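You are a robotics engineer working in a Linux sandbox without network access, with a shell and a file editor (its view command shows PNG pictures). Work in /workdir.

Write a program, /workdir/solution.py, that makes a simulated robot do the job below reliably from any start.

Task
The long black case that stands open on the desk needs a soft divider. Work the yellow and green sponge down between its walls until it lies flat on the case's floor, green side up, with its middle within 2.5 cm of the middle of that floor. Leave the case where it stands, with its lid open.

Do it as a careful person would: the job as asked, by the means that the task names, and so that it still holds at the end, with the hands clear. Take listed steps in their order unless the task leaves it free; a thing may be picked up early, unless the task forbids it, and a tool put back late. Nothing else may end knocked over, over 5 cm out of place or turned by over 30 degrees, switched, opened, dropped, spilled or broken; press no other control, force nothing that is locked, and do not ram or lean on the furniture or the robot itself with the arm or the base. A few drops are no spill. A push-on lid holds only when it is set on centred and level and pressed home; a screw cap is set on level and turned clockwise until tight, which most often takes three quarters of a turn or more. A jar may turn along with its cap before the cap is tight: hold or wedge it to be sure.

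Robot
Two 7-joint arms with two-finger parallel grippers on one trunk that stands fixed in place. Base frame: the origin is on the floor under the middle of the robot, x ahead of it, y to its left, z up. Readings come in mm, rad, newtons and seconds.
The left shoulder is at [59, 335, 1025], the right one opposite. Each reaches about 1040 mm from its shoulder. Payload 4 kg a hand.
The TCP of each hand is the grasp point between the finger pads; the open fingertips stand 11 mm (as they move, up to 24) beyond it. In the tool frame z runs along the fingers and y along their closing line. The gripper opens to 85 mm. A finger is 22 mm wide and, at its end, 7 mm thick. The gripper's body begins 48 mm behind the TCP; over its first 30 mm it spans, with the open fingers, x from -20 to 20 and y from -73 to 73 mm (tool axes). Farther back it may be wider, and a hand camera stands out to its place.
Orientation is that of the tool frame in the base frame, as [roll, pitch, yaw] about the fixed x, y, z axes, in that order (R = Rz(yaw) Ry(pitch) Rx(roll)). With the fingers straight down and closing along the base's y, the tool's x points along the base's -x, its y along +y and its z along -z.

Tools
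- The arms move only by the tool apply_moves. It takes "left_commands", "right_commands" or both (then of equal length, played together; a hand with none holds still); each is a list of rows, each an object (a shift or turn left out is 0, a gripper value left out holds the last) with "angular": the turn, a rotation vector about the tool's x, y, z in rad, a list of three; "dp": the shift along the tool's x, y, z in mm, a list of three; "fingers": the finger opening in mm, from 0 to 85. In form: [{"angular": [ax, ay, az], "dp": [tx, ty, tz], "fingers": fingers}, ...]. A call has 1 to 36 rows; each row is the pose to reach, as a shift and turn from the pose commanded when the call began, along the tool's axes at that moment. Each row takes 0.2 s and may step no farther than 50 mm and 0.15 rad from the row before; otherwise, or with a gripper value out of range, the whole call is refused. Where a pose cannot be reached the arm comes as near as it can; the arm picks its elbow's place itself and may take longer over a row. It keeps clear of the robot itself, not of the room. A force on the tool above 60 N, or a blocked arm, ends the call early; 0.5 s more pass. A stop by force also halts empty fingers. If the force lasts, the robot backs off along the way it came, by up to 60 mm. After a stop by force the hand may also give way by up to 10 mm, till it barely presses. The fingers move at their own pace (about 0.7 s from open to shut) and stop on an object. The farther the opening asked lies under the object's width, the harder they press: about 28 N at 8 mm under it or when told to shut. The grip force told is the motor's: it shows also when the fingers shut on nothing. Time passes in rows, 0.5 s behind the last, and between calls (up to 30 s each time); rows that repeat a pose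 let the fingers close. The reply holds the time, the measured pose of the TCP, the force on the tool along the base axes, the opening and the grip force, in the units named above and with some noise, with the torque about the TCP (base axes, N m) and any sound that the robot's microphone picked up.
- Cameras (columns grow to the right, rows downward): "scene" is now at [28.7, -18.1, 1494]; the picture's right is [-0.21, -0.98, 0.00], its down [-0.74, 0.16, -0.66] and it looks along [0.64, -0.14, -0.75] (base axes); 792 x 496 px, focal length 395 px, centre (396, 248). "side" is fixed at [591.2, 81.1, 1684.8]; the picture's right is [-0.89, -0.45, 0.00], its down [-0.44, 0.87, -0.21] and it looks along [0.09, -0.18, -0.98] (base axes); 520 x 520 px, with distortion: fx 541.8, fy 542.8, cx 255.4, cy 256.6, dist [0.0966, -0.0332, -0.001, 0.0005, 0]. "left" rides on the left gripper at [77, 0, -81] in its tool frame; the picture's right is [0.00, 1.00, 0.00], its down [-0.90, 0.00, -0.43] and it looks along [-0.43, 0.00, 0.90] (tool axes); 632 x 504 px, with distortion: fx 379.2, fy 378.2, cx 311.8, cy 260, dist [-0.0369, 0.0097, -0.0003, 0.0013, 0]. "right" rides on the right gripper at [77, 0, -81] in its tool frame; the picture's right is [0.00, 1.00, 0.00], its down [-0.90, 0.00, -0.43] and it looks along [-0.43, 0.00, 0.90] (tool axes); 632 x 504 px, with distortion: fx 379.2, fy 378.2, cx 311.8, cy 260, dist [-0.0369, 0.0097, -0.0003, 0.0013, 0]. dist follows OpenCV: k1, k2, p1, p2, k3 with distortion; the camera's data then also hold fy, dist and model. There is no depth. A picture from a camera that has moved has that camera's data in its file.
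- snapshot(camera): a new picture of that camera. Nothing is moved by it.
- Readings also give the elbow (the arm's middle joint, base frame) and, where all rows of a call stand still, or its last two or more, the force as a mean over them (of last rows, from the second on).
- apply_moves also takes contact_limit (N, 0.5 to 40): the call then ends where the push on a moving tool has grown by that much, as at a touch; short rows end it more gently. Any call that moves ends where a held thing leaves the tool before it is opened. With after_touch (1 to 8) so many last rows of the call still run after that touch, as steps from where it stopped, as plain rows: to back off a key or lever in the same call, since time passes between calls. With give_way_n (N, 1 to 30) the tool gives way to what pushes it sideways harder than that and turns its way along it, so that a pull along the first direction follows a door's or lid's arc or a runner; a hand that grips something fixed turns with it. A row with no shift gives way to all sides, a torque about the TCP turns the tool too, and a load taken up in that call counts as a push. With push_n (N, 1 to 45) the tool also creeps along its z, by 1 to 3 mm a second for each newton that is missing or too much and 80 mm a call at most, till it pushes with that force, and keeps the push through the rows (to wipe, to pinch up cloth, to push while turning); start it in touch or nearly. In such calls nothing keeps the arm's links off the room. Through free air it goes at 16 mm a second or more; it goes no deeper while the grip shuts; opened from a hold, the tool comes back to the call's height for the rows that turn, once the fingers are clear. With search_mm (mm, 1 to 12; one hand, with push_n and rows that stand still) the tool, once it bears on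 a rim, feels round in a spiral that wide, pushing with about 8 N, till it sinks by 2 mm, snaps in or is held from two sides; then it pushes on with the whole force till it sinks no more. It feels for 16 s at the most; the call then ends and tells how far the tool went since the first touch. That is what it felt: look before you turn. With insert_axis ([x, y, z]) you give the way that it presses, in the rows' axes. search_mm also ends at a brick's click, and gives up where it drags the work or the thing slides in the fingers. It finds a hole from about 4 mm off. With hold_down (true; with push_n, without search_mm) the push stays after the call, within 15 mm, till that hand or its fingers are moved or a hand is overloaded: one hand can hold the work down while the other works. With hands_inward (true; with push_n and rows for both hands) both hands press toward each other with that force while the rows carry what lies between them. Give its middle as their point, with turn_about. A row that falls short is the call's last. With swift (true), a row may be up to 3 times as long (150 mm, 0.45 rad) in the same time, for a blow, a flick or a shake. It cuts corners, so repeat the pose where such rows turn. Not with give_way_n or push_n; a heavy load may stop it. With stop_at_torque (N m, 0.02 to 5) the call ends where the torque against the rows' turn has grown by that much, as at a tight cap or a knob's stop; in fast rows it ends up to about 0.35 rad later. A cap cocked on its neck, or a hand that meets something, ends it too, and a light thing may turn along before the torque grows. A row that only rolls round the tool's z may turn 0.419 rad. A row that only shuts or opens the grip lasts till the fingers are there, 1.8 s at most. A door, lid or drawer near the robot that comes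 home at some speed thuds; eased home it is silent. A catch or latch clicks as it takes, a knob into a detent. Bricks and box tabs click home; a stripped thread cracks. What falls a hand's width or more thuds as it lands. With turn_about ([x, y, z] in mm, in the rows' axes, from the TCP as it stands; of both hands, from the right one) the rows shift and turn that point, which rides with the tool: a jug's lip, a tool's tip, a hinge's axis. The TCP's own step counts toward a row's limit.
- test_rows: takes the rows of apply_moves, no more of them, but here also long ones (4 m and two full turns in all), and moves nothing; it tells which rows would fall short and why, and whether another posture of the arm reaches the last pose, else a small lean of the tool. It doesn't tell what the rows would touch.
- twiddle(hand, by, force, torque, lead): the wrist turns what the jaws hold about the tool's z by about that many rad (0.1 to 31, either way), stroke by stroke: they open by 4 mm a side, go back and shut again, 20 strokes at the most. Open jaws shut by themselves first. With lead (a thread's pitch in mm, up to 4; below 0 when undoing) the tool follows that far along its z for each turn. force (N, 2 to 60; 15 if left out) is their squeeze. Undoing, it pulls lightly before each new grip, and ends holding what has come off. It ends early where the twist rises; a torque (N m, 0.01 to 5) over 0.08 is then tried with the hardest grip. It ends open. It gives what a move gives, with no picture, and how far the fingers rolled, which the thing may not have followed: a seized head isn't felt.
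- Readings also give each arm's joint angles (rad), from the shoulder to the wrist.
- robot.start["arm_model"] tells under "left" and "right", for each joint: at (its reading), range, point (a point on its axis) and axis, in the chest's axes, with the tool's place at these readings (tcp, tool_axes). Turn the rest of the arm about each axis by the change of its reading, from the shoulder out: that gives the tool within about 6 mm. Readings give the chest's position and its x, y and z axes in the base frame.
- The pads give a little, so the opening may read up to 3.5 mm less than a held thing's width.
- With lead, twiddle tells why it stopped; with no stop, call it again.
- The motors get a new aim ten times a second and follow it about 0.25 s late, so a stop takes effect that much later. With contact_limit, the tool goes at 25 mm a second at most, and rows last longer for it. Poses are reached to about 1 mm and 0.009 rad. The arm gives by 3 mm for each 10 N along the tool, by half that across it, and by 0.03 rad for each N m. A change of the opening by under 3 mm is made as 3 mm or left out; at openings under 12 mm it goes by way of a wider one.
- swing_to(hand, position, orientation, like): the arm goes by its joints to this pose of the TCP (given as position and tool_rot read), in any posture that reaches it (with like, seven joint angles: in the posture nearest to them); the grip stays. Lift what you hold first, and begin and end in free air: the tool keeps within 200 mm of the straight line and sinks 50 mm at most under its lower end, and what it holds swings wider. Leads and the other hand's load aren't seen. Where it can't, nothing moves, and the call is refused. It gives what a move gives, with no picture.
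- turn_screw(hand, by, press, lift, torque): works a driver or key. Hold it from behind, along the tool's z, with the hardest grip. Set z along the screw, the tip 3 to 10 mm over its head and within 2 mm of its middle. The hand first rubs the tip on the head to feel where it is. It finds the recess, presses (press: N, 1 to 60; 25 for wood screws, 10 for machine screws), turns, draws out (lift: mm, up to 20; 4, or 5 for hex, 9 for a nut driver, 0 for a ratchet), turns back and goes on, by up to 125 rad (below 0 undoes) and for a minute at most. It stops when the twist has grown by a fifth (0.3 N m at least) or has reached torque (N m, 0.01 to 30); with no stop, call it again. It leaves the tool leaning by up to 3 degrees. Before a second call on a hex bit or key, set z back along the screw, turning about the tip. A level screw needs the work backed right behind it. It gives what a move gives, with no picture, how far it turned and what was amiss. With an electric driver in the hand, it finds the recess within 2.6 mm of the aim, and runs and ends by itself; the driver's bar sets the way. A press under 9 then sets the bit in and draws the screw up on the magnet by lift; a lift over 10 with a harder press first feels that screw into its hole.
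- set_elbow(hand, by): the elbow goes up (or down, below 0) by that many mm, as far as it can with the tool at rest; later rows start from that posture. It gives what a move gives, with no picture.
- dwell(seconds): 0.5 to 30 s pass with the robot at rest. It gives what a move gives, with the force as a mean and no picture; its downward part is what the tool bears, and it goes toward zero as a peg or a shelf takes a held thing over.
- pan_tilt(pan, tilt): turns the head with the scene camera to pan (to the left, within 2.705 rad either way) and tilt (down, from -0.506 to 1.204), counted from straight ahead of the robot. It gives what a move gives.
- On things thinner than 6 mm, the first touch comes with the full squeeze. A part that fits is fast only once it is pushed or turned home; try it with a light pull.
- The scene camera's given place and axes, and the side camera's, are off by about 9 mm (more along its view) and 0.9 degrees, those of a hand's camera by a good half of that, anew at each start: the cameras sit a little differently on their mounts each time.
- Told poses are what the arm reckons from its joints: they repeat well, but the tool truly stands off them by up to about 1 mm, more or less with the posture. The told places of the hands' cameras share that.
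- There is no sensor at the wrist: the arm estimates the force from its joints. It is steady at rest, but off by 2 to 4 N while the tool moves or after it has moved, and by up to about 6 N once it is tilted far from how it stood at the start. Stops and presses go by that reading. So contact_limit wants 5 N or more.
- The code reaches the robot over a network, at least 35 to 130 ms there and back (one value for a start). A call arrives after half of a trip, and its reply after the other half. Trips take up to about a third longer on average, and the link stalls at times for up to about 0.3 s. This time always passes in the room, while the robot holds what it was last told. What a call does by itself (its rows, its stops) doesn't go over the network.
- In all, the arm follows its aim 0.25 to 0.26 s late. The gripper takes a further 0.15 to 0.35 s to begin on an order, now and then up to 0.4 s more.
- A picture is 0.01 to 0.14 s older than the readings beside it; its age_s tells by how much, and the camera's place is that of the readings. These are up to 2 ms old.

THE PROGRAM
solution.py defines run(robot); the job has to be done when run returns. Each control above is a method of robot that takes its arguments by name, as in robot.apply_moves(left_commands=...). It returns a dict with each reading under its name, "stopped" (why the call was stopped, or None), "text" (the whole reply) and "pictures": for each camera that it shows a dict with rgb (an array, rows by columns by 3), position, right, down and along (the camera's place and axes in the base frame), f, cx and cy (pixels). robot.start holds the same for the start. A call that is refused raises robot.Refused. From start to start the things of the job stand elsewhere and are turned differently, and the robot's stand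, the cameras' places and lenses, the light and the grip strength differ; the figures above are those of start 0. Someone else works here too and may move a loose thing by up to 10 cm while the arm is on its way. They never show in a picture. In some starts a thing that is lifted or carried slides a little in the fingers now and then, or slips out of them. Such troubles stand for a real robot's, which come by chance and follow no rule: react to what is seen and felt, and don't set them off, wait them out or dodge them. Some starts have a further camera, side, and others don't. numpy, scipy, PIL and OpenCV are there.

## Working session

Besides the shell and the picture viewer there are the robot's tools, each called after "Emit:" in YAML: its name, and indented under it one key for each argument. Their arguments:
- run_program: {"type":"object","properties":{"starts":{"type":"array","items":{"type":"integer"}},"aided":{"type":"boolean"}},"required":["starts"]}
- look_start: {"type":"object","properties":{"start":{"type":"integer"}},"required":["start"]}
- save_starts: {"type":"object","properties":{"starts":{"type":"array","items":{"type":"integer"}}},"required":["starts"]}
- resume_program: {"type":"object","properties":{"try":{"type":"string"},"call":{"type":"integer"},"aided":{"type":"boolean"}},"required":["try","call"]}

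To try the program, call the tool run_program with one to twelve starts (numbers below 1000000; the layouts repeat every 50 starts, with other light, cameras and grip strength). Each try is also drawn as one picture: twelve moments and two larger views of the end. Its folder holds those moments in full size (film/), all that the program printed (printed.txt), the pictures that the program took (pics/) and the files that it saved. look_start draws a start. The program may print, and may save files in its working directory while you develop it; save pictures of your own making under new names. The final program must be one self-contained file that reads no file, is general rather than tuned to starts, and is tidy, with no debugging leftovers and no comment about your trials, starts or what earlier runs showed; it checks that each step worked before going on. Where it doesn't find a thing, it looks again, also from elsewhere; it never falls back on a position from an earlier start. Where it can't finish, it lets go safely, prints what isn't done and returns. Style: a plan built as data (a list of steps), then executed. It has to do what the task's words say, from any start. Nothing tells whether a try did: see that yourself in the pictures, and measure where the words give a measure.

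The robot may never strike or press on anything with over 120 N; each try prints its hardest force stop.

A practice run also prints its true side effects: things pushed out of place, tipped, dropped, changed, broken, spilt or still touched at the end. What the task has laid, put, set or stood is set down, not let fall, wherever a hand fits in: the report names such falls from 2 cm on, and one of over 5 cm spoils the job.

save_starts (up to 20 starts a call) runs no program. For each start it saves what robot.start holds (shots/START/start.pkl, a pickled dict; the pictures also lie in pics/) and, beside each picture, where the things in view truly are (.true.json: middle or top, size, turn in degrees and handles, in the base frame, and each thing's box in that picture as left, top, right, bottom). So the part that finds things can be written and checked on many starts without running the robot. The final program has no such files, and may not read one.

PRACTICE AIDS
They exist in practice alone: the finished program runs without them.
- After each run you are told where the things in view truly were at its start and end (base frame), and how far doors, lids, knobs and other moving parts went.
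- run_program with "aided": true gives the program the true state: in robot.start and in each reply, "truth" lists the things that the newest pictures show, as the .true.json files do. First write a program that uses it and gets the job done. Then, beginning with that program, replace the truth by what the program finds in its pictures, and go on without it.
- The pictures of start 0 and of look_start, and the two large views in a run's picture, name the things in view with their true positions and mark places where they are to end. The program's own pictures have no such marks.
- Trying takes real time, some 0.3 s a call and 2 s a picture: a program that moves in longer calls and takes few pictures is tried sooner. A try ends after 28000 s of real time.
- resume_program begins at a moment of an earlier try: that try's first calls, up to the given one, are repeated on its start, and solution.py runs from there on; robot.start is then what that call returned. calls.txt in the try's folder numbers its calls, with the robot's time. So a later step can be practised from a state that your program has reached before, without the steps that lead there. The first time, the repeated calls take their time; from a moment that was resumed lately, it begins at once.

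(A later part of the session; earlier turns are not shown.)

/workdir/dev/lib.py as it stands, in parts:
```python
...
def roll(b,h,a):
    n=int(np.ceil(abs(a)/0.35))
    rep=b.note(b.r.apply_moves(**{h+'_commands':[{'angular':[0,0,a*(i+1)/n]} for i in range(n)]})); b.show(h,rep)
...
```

```bash
cd /workdir; cat > dev/data.py <<'EOF'
import pickle,glob,numpy as np,cv2
def load(pat='runs/00[67]_*'):
    D={}
    for r in sorted(glob.glob(pat)):
        try: D[r.split('/')[-1]]=pickle.load(open(r+'/data.pkl','rb'))
        except FileNotFoundError: pass
    return D
def sheet(ims,cols,w,out='/tmp/m.png'):
    ims=[cv2.resize(i if i.ndim==3 else cv2.cvtColor(i,cv2.COLOR_GRAY2RGB),(w,int(w*i.shape[0]/i.shape[1])),interpolation=cv2.INTER_AREA if w<i.shape[1] else cv2.INTER_CUBIC) for i in ims]
    h=max(i.shape[0] for i in ims); rows=-(-len(ims)//cols)
    W=np.zeros((h*rows,w*cols,3),np.uint8)
    for k,i in enumerate(ims): W[k//cols*h:k//cols*h+i.shape[0],k%cols*w:(k%cols+1)*w]=i
    cv2.imwrite(out,W[...,::-1])
EOF
python3 - <<'EOF'
import sys; sys.path.insert(0,'dev')
from data import *
D=load()
ims=[]
for k in ['006_start1','006_start2','006_start17','007_start5','007_start9','007_start10']:
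    for d in D[k]:
        if d['tag']=='survey': ims.append(d['pic']['rgb'][100:340,240:540])
        if d['tag'] in('case','over','wedged','done'): ims.append(d['pic']['rgb'])
sheet(ims,5,330)
EOF
```

```text
(no output)
```

View /tmp/m.png

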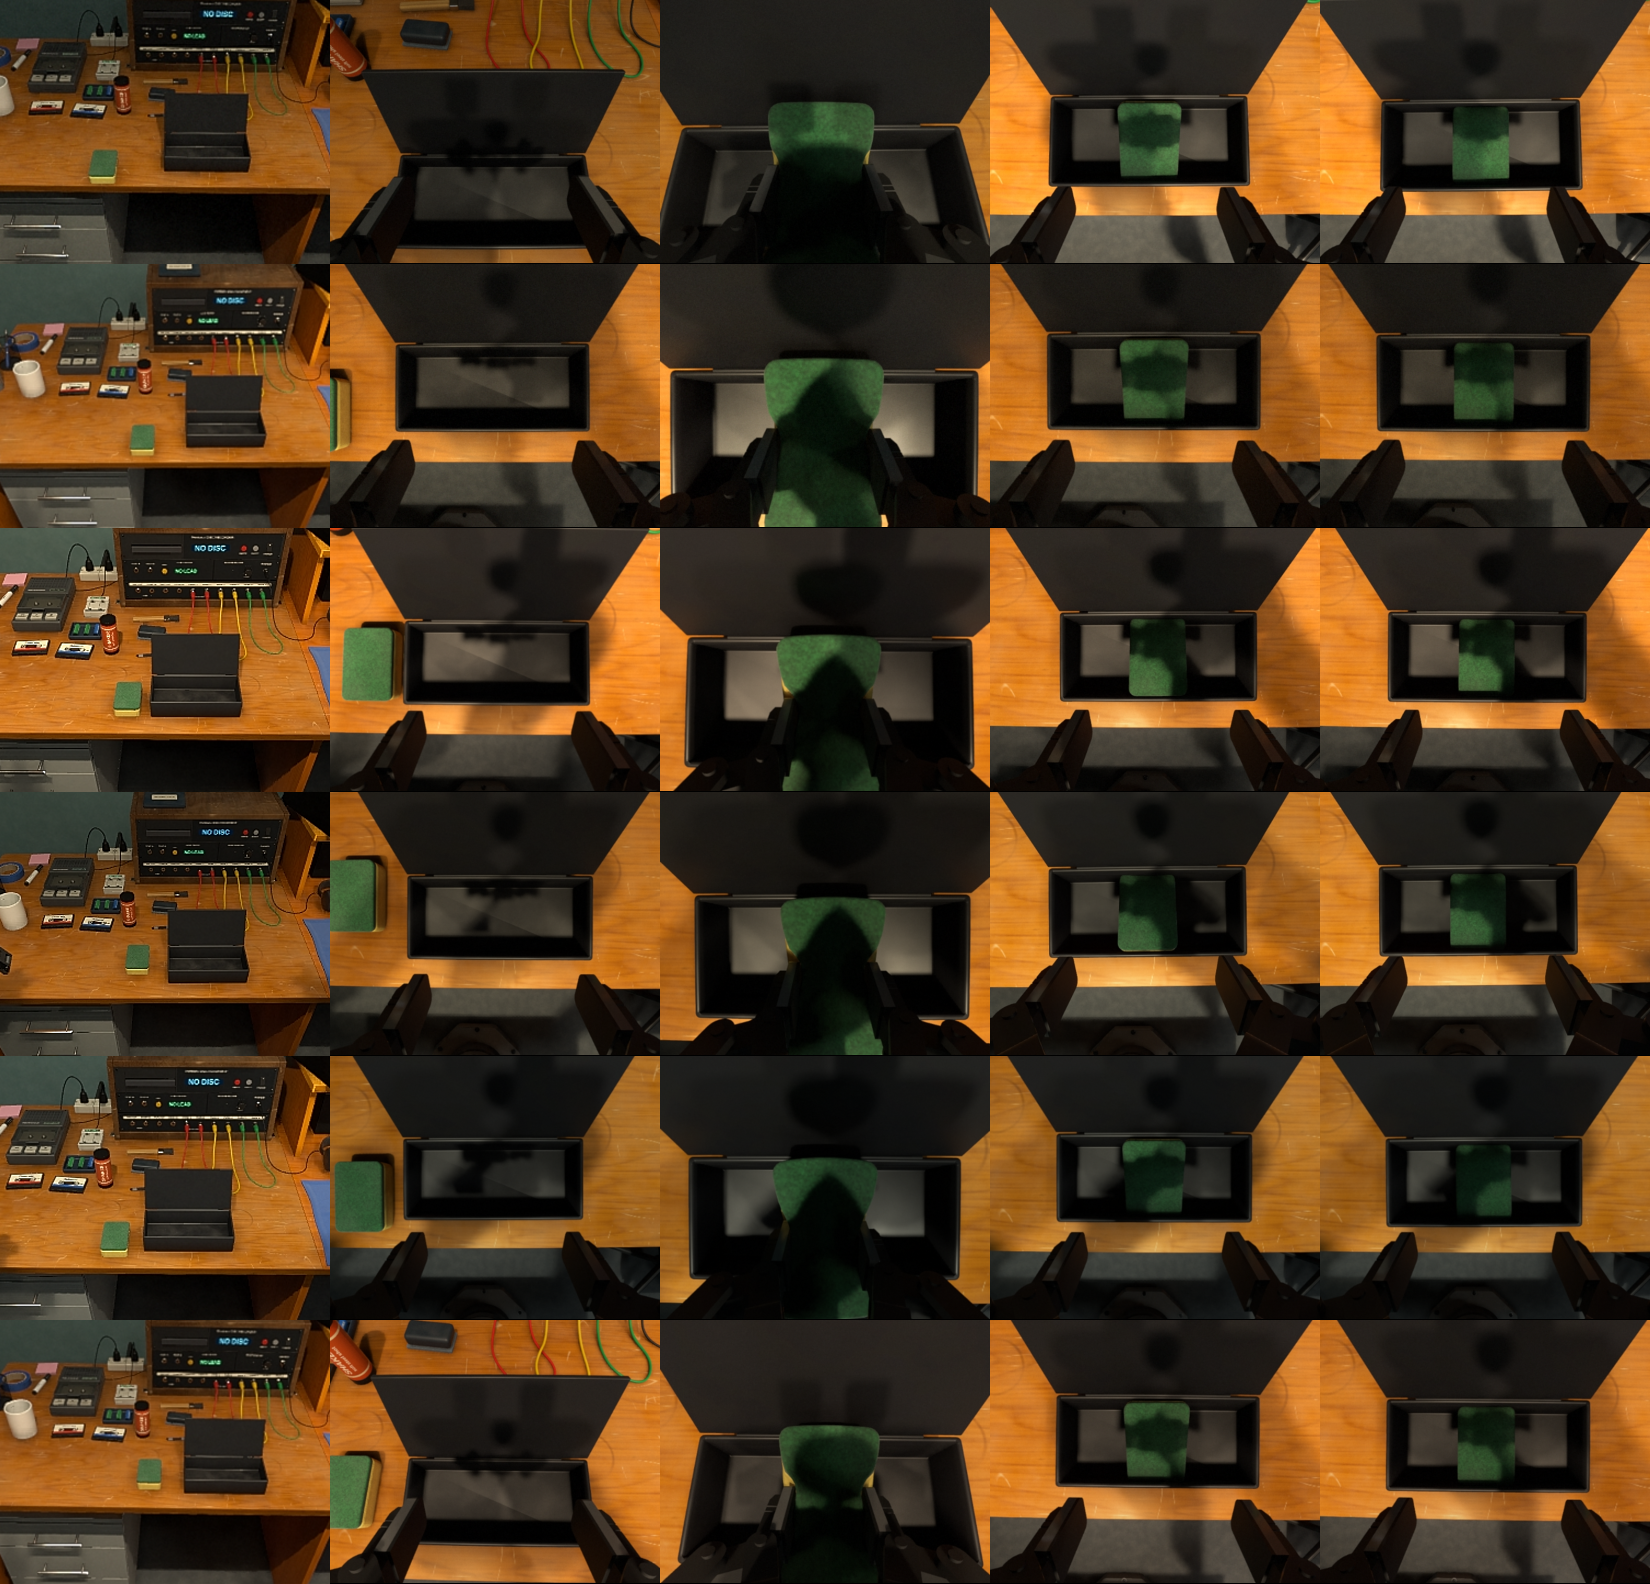

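```bash
cd /workdir; python3 - <<'EOF'
import sys; sys.path.insert(0,'dev')
from data import *
D=load()
ims=[]
def maps(rgb):
    f=cv2.GaussianBlur(rgb.astype(np.float32),(0,0),0.8); r,g,b=f[...,0],f[...,1],f[...,2]
    wood=(r-b)/(r+b+12); green=(g-r)/(g+r+8)
    return wood,green
for k,tags in [('006_start1',('survey','sponge','over')),('007_start9',('survey','sponge','over')),('007_start5',('hover','lifted','done')),('006_start17',('case','hover','over'))]:
    for d in D[k]:
        if d['tag'] in tags:
            rgb=d['pic']['rgb']
            if d['tag']=='survey': rgb=rgb[100:340,240:540]
            w,g=maps(rgb)
            ims.append(np.clip(np.dstack([w*330,g*700,-g*100]),0,255).astype(np.uint8))
sheet(ims,4,420)
EOF
```

```text
(no output)
```

View /tmp/m.png

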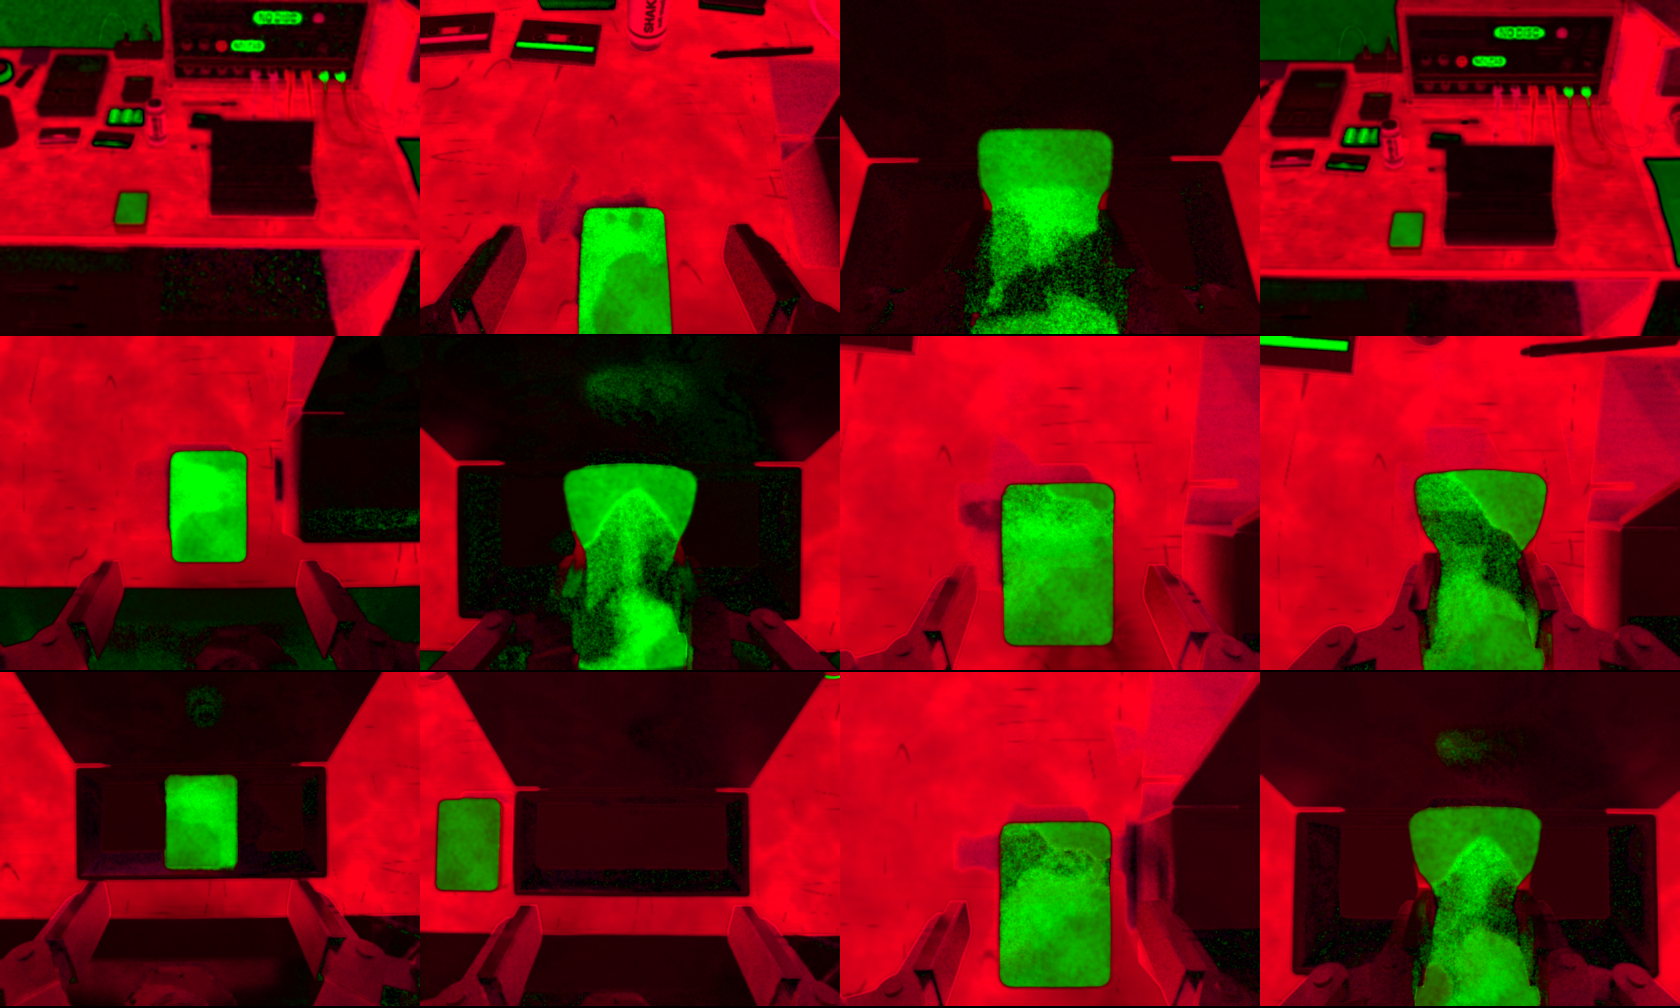

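```bash
cd /workdir; cat > dev/vis.py <<'EOF'
import itertools, numpy as np, cv2
from scipy.optimize import least_squares
from scipy.ndimage import map_coordinates
from scipy.spatial.transform import Rotation as Rot
def rz(a): return Rot.from_euler('z',a).as_matrix()
class View:
    def __init__(s,p,shift=(0,0,0),rot=(0,0,0)):
        s.axes=np.array([p['right'],p['down'],p['along']],float)
        s.pos=np.array(p['position'],float)+np.array(shift)@s.axes
        s.axes=Rot.from_rotvec(rot).as_matrix()@s.axes
        s.f=np.array([p['f'],p.get('fy',p['f'])]); s.c=np.array([p['cx'],p['cy']]); s.dist=np.array(p.get('dist',np.zeros(5)),float)
        s.rgb=p['rgb']
    def project(s,P):
        q=(np.asarray(P,float)-s.pos)@s.axes.T
        x,y=q[...,0]/q[...,2],q[...,1]/q[...,2]; k1,k2,p1,p2,k3=s.dist; r=x*x+y*y; g=1+r*(k1+r*(k2+r*k3))
        return np.stack([x*g+2*p1*x*y+p2*(r+2*x*x),y*g+p1*(r+2*y*y)+2*p2*x*y],-1)*s.f+s.c
def box(lo,hi): return np.array(list(itertools.product(*zip(lo,hi))),float)
def lid(L0=0,L1=100,t0=0,t1=5,W=110,ang=65):
    b=box((L0,-W,t0),(L1,W,t1)); a=np.radians(ang)
    return np.c_[50+b[:,0]*np.cos(a)+b[:,2]*np.sin(a),b[:,1],52+b[:,0]*np.sin(a)-b[:,2]*np.cos(a)]
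EOF
python3 - <<'EOF'
import sys; sys.path.insert(0,'dev')
from data import *; from vis import *
D=load(); ims=[]
for k in ['006_start1','006_start17','007_start10']:
    d=[d for d in D[k] if d['tag']=='case'][0]
    v=View(d['pic']); c=np.array(d['truth']['microphone case inside']['top'])-[0,0,5]
    im=cv2.resize((255*(v.rgb/255.)**0.6).astype(np.uint8),None,fx=2,fy=2,interpolation=cv2.INTER_CUBIC)
    for S in (box((-50,-110,0),(50,110,52)),lid()):
        for p in v.project(S+c): cv2.circle(im,tuple(np.round((p+.5)*2-.5).astype(int)),3,(0,255,0),1)
    ims.append(im[100:,:640])
    d=[d for d in D[k] if d['tag']=='sponge'][0]; h=d['cam']
    v=View(d['pic']); p0=np.array(d['rep'][h+'_position']); R=Rot.from_euler('xyz',d['rep'][h+'_tool_rot']).as_matrix(); w=d['rep'][h+'_gripper_width']/2
    print(np.round((v.pos-p0)@R,1),np.round(v.axes@R,3).tolist(),w)
    im=cv2.resize((255*(v.rgb/255.)**0.6).astype(np.uint8),None,fx=4,fy=4,interpolation=cv2.INTER_CUBIC)
    for s in (-1,1):
        for p in v.project(box((-11,s*w,-26.5),(11,s*(w+7),11))@R.T+p0): cv2.circle(im,tuple(np.round((p+.5)*4-.5).astype(int)),4,(0,255,0),1)
    ims.append(np.vstack([im[1340:1340+620,280:920],im[1340:1340+288,1800:2440]]))
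sheet([ims[i] for i in (0,2,4,1,3,5)],3,560)
EOF
```

```text
[ 76.2   0.  -82.8] [[-0.001, 1.0, 0.0], [-0.903, -0.0, -0.43], [-0.43, -0.0, 0.903]] 42.55
[ 78.2   0.7 -81.4] [[-0.001, 1.0, -0.001], [-0.903, -0.002, -0.43], [-0.43, 0.0, 0.903]] 42.65
[ 77.   -0.1 -82.4] [[0.0, 1.0, 0.0], [-0.903, 0.0, -0.429], [-0.429, -0.0, 0.903]] 42.65
```

View /tmp/m.png

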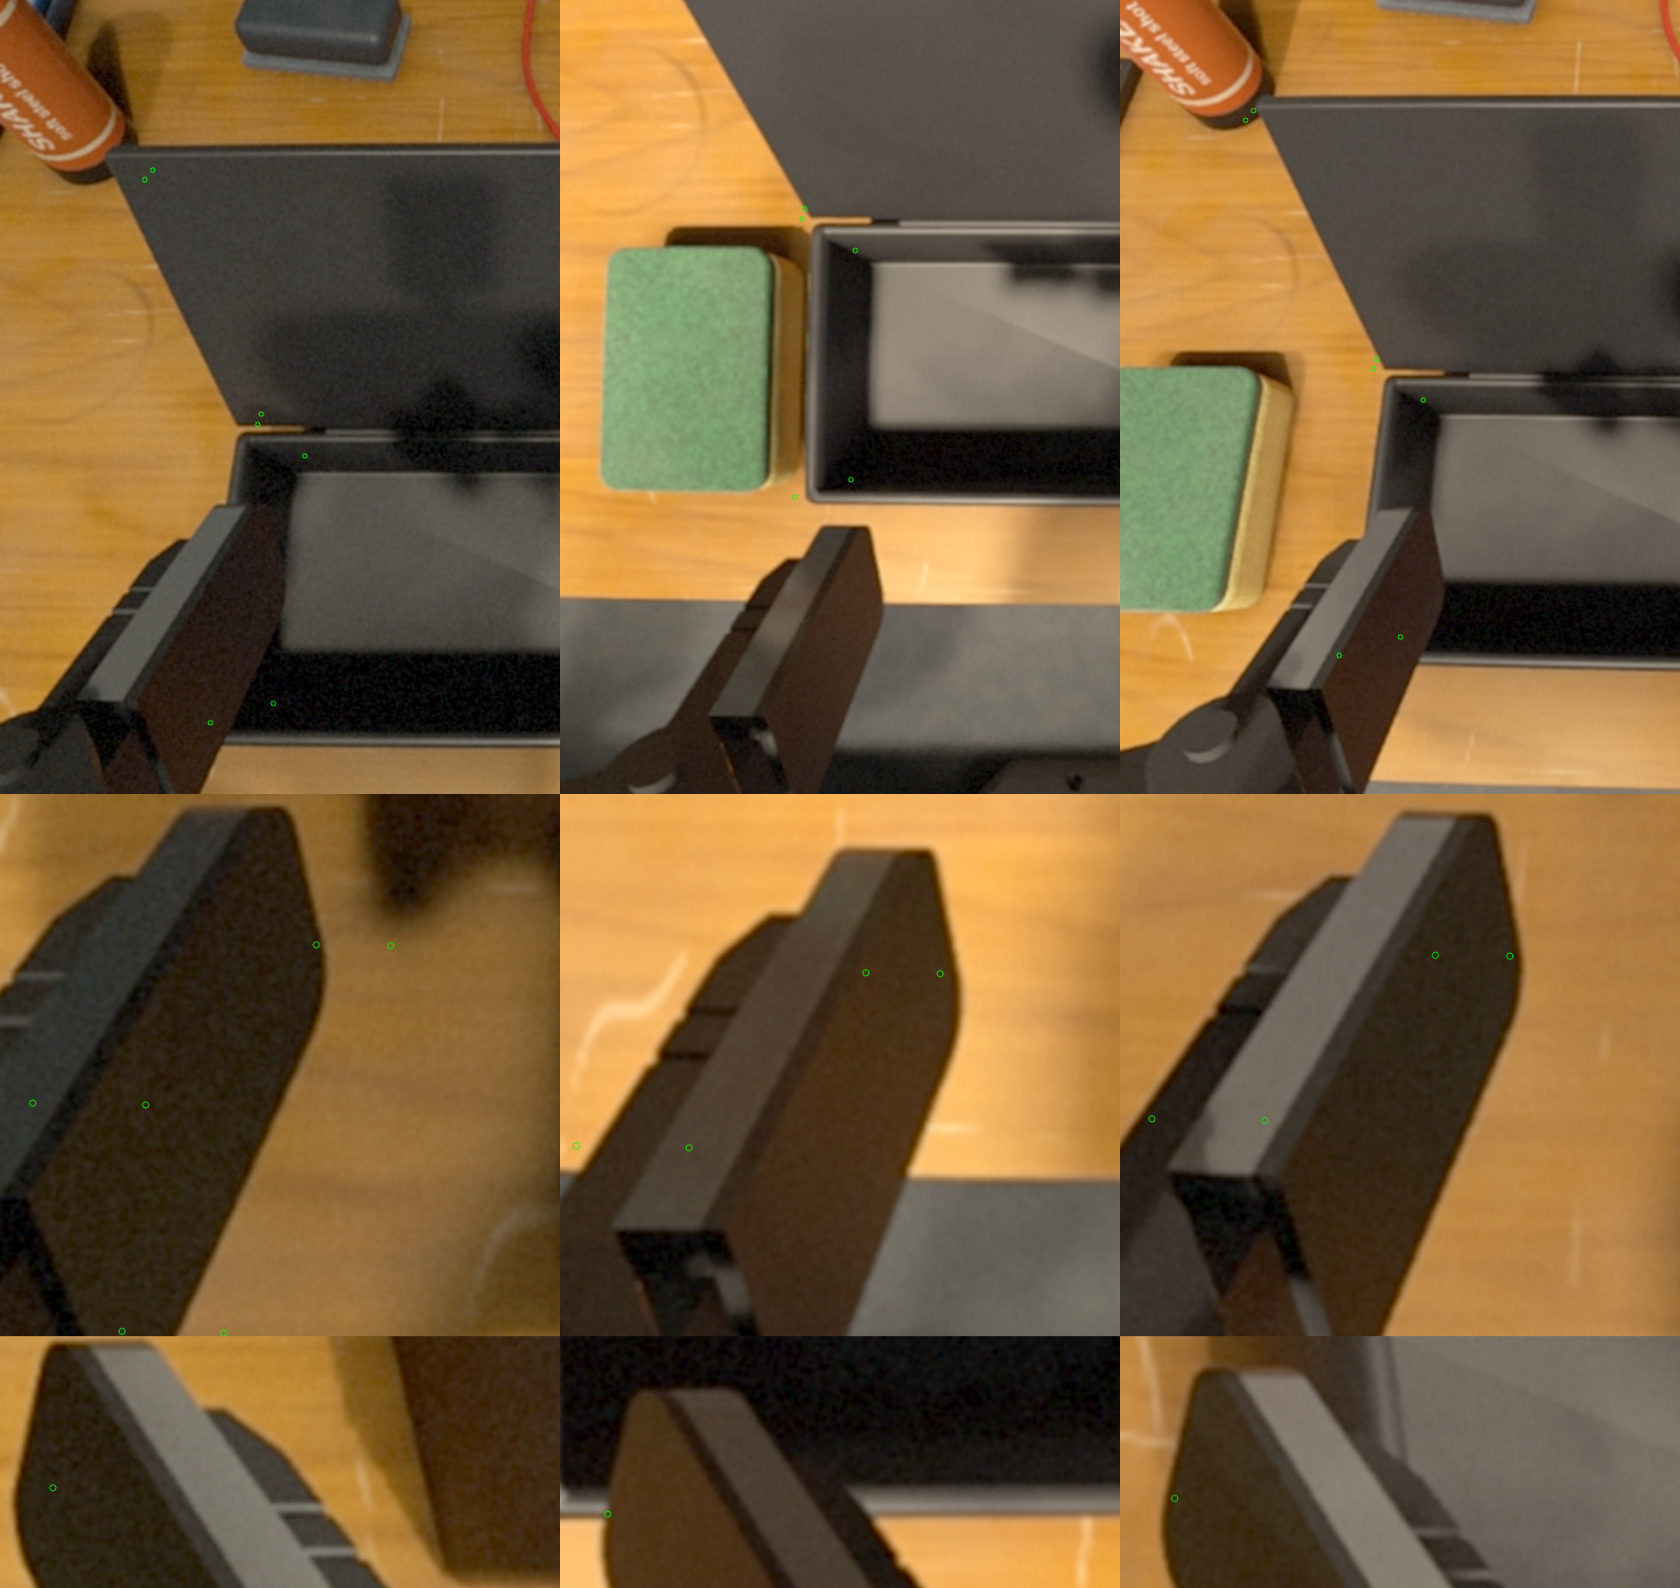

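```bash
cd /workdir; cat > dev/p1.py <<'EOF'
import itertools

import cv2
import numpy as np
from scipy.ndimage import map_coordinates
from scipy.optimize import least_squares
from scipy.spatial.transform import Rotation

DESK_HEIGHT = 750.0
SPONGE = np.array([96.0, 66.0, 32.0])
CASE = np.array([100.0, 220.0, 52.0])
WALL = 5.0
LID_SLOPE = np.radians(65)
LID = [1.5, 103.0, 0.5, 5.5]
PAD_TIP = 11.0; PAD_R = 4.0; PAD_T = 7.0; PAD_IN = 42.6

def turn(axis, angle):
    return Rotation.from_euler(axis, angle).as_matrix()

def wrap(angle, period=np.pi):
    return (angle + period / 2) % period - period / 2

def place(pose, points):
    return np.asarray(points, float) @ turn("z", pose[3]).T + pose[:3]

def local(pose, points):
    return (np.asarray(points, float) - pose[:3]) @ turn("z", pose[3])

def corners(low, high):
    return np.array(list(itertools.product(*zip(low, high))), float)

def case_solids():
    half = CASE / 2
    body = corners((-half[0], -half[1], 0), (half[0], half[1], CASE[2]))
    lid = corners((LID[0], -half[1], -LID[3]), (LID[1], half[1], -LID[2]))
    return [body, lid @ turn("y", -LID_SLOPE).T + [half[0], 0, CASE[2]]]

def pad_solids():
    arc = np.linspace(0, np.pi / 2, 4)
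    side = [(11 - PAD_R + PAD_R * np.cos(a), PAD_TIP - PAD_R + PAD_R * np.sin(a)) for a in arc] + [(11, -26)]
    return [np.array([(sx * x, sy * y, z) for x, z in side for sx in (-1, 1) for y in (PAD_IN, PAD_IN + PAD_T)])
            for sy in (-1, 1)]

class View:
    def __init__(self, picture, shift=(0, 0, 0)):
        self.axes = np.array([picture[k] for k in ("right", "down", "along")], float)
        self.eye = np.array(picture["position"], float) + np.asarray(shift) @ self.axes
        self.focal = np.array([picture["f"], picture.get("fy", picture["f"])], float)
        self.centre = np.array([picture["cx"], picture["cy"]], float)
        self.dist = np.array(picture.get("dist", np.zeros(5)), float)
        red, green, blue = cv2.split(cv2.GaussianBlur(picture["rgb"].astype(np.float32), (0, 0), 0.8))
        self.warmth = red - blue
        self.wood = np.clip((self.warmth / (red + blue + 12) - 0.15) / 0.35, 0, 1)
        self.green = np.minimum((green - red) / (green + red + 8), (green - blue) / (green + blue + 8) + 0.02)
        self.hidden = np.zeros(red.shape, np.uint8)

    def project(self, points):
        ray = (np.asarray(points, float) - self.eye) @ self.axes.T
        depth = np.maximum(ray[..., 2], 1.0)
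        x, y = np.clip(ray[..., 0] / depth, -1.5, 1.5), np.clip(ray[..., 1] / depth, -1.5, 1.5)
        k1, k2, p1, p2, k3 = self.dist
        r2 = x * x + y * y
        gain = 1 + r2 * (k1 + r2 * (k2 + r2 * k3))
        bent = [x * gain + 2 * p1 * x * y + p2 * (r2 + 2 * x * x), y * gain + 2 * p2 * x * y + p1 * (r2 + 2 * y * y)]
        return np.stack(bent, -1) * self.focal + self.centre

    def lift(self, pixels, height):
        plain = (np.asarray(pixels, float).reshape(-1, 1, 2) - self.centre) / self.focal
        plain = cv2.undistortPoints(plain, np.eye(3), self.dist)[:, 0]
        rays = np.c_[plain, np.ones(len(plain))] @ self.axes
        return self.eye + rays * ((height - self.eye[2]) / np.minimum(rays[:, 2], -1e-3))[:, None]

    def sample(self, image, pixels):
        return map_coordinates(image, [pixels[..., 1], pixels[..., 0]], order=1, mode="nearest")

    def shows(self, pixels):
        rows, cols = self.hidden.shape
        u, v = np.round(pixels).astype(int).transpose(-1, *range(pixels.ndim - 1))
        inside = (u >= 2) & (u < cols - 2) & (v >= 2) & (v < rows - 2)
        return inside & (self.hidden[v.clip(0, rows - 1), u.clip(0, cols - 1)] == 0)

def outline(view, solids, pose, spacing):
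    flat = [view.project(place(pose, solid)).astype(np.float32) for solid in solids]
    orders = [cv2.convexHull(pixels, returnPoints=False)[:, 0] for pixels in flat]
    points, normals = [], []
    for k, (solid, pixels, order) in enumerate(zip(solids, flat, orders)):
        others = [flat[j][orders[j]] for j in range(len(solids)) if j != k]
        for a, b in zip(order, np.roll(order, -1)):
            edge = pixels[b] - pixels[a]
            count = int(round(np.linalg.norm(solid[b] - solid[a]) / spacing))
            normal = np.array([edge[1], -edge[0]]) / max(np.linalg.norm(edge), 1e-6)
            for share in (np.arange(count) + 0.5) / max(count, 1):
                beside = pixels[a] + share * edge + 8 * normal
                if all(cv2.pointPolygonTest(hull, tuple(beside.tolist()), False) < 0 for hull in others):
                    points.append(solid[a] + share * (solid[b] - solid[a]))
                    normals.append(normal)
    return np.reshape(points, (-1, 3)), np.reshape(normals, (-1, 2))

def fit_outline(view, solids, pose, passes, spacing, stiffness, keep=None):
    pose, start = np.array(pose, float), np.array(pose, float)
    for image, reach, least_step in passes:
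        points, normals = outline(view, solids, pose, spacing)
        pixels = view.project(place(pose, points))
        use = view.shows(pixels + 3 * normals) & view.shows(pixels - 3 * normals)
        if keep is not None:
            use &= keep(points)
        points, normals, pixels = points[use], normals[use], pixels[use]
        if len(points) < 12:
            return start, 0.0
        along = np.arange(-reach - 1.5, reach + 1.6, 0.25)
        probes = pixels[:, None] + along[:, None] * normals[:, None]
        profile = view.sample(image, probes)
        rise = (profile[:, 12:] - profile[:, :-12]) * view.shows(probes[:, 6:-6])
        found = rise.max(1) > least_step
        edges = pixels + along[6:-6][rise.argmax(1), None] * normals

        def misses(trial):
            return ((view.project(place(trial, points)) - edges) * normals).sum(1)

        pose = least_squares(lambda trial: np.r_[misses(trial)[found], (trial - start) * stiffness], pose,
                             loss="cauchy", f_scale=max(reach / 4, 0.7), x_scale=[1, 1, 1, 0.01]).x
    view.dbg = (edges, found, misses(pose), points, normals)
    return pose, np.mean(found & (np.abs(misses(pose)) < 1.5))

def mount_shift(view, tcp, axes):
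    solids = [solid @ axes.T for solid in pad_solids()]
    start = np.r_[tcp, 0.0]
    passes = [(view.warmth, reach, 12) for reach in (30, 16, 8, 4, 3)]
    pose, support = fit_outline(view, solids, start, passes, 0.7, np.array([0.02, 0.02, 0.02, 30]),
                                keep=lambda points: (points @ axes)[:, 2] > 1)
    return view.axes @ (tcp - pose[:3]), support

def hide_gripper(view, tcp, axes, opening):
    out = 13.5 * np.sqrt(max(0, 1 - (opening / 85) ** 1.6))
    for s in (-1, 1):
        w = opening / 2
        for solid in (corners((-13, s * (w - 2), -30), (13, s * (w + 10), 13 + out)),
                      corners((-15, s * w, -50), (15, s * (w + 18), out - 2)),
                      corners((-20, 0, -70), (20, s * (w + 36), out - 26))):
            cv2.fillConvexPoly(view.hidden, cv2.convexHull(view.project(solid @ axes.T + tcp).astype(np.int32)), 1)

def search_case(view, centre, spans, pitch, yaws):
    solids = case_solids()
    inner = np.r_[corners((-30, -85, CASE[2]), (30, 85, CASE[2]))[::2], solids[1] * 0.7 + solids[1].mean(0) * 0.3]
    shifts = np.array([(x, y, 0) for x in np.arange(-5, 5) + 0.5 for y in np.arange(-5, 5) + 0.5]) * pitch
    tiles = [np.arange(-span + 5 * pitch, span, 10 * pitch) for span in spans]
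    results = []
    for dx, dy in itertools.product(*tiles):
        best = (-1, None)
        for yaw in yaws:
            pose = np.r_[centre + np.array([dx, dy, 0]), yaw]
            points, normals = outline(view, solids, pose, 15)
            gap = normals * view.focal[0] * pitch / np.linalg.norm(pose[:3] - view.eye)
            pixels = view.project(place(pose, points) + shifts[:, None])
            seen = view.shows(pixels + gap) & view.shows(pixels - gap)
            contrast = (view.sample(view.wood, pixels + gap) - view.sample(view.wood, pixels - gap)) * seen
            filled = view.sample(view.wood, view.project(place(pose, inner) + shifts[:, None])).mean(1)
            score = contrast.sum(1) / (seen.sum(1) + 10) - 0.5 * filled
            if score.max() > best[0]:
                best = (score.max(), pose + np.r_[shifts[score.argmax()], 0])
        results.append(best)
    return sorted(results, key=lambda result: -result[0])

def fit_case(view, pose, free_height=False):
    passes = [(view.wood, 14, 0.12), (view.wood, 8, 0.12), (view.warmth, 4, 8), (view.warmth, 3, 8)]
    return fit_outline(view, case_solids(), pose, passes, 3, np.array([0.02, 0.02, 0.02 if free_height else 30, 0.2]))
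EOF
cat > dev/t1.py <<'EOF'
import sys,time; sys.path.insert(0,'dev')
from data import *; import p1; from p1 import *
np.set_printoptions(precision=1,suppress=True,linewidth=150)
D=load()
def tool(d):
    h=d['cam']; return np.array(d['rep'][h+'_position']),Rotation.from_euler('xyz',d['rep'][h+'_tool_rot']).as_matrix(),d['rep'][h+'_gripper_width']
def truecase(d):
    t=d['truth']['microphone case inside']; return np.r_[np.array(t['top'])-[0,0,5],np.radians(t['yaw']+90)]
def calib(run,h):
    ds=[d for d in run if d['cam']==h and tool(d)[2]>84.5]
    v=View(ds[0]['pic']); v.warmth=np.max([View(d['pic']).warmth for d in ds],0)
    return mount_shift(v,*tool(ds[0])[:2])+(v,)
if __name__=='__main__':
  E=[]
  for k,run in D.items():
    if k=='006_start0': continue
    for h in ('left','right'):
        if not any(d['cam']==h for d in run): continue
        sh,sup,v=calib(run,h); print(k,h,sh,'%.2f'%sup,end=' | ')
        for d in run:
            if d['cam']==h and d['tag'] in('case','wedged'):
                v=View(d['pic'],sh); hide_gripper(v,*tool(d)); T=truecase(d)
                p,s=fit_case(v,T+[4,-4,0,0.03],True); e=(p-T)*[1,1,1,57.3]; print(d['tag'],e,'%.2f'%s,end=' '); E.append(e)
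        print()
  print(np.mean(E,0),np.std(E,0))
EOF
python3 dev/t1.py
```

```text
006_start1 left [ 1.3 -0.7 10.6] 0.98 | case [1.1 1.5 0.3 0.2] 0.94 
006_start1 right [ 4.1 -8.4  0.8] 0.73 | wedged [ 0.4  0.5 -2.   0.2] 0.93 
006_start17 left [-4.2 -3.6  4.1] 0.98 | case [ 1.2 -0.4 -1.3 -0.4] 0.90 
006_start17 right [-4.7 -5.  -2.3] 0.70 | wedged [ 0.7  0.2 -1.2  0.1] 0.98 
006_start2 right [ 0.1  0.8 13.1] 0.71 | case [ 1.3 -0.4 -1.4 -0.1] 0.99 wedged [ 1.2 -0.2 -1.1 -0.1] 0.98 
007_start0 left [  4.2   1.8 -10. ] 0.61 | case [-2.  -3.5  9.  -0.5] 0.96 
007_start0 right [ 2.3  0.7 -2.6] 0.77 | wedged [ 2.4  0.6 -0.8 -0.8] 0.94 
007_start10 right [-3.4 -2.4  4.2] 1.00 | case [ 1.  -1.6 -0.8 -0.5] 0.92 wedged [-0.7 -1.8 -2.3 -0.6] 0.98 
007_start3 left [-2.2 -5.  -9.6] 0.83 | case [ 1.5 -0.2  0.5 -0.1] 0.93 
007_start3 right [-0.4 -1.   9.2] 0.73 | wedged [ 0.3 -0.1 -2.3  0. ] 0.99 
007_start5 left [-5.3 -5.2  2.7] 1.00 | case [ 0.8 -1.1 -1.7  0.3] 0.99 
007_start5 right [ 4.4  5.1 -1.8] 0.71 | wedged [ 0.5  1.2 -2.3  0.3] 0.96 
007_start6 left [-1.9  2.2 -8.9] 0.75 | case [-0.4  0.8 -3.1 -0.3] 0.98 
007_start6 right [-3.   0.2  4.7] 0.75 | wedged [ 0.7  0.6 -1.7  0.6] 0.99 
007_start7 left [ 5.5  0.8 12.1] 0.83 | case [ 0.2  0.9 -2.5  0.2] 1.00 wedged [ 0.4  0.5 -2.5  0.1] 1.00 
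007_start8 left [ 1.5 -2.6 -7.5] 0.79 | case [-0.3  1.1 -2.4  0.1] 0.98 wedged [ 0.   1.  -2.4  0.1] 0.98 
007_start9 left [-1.  -4.4 -5.1] 0.76 | case [ 1.3  0.7 -1.4  0.1] 0.99 wedged [ 1.9  0.6 -1.5  0.1] 0.98 
[ 0.6  0.1 -1.1 -0.1] [0.9 1.1 2.4 0.3]
```

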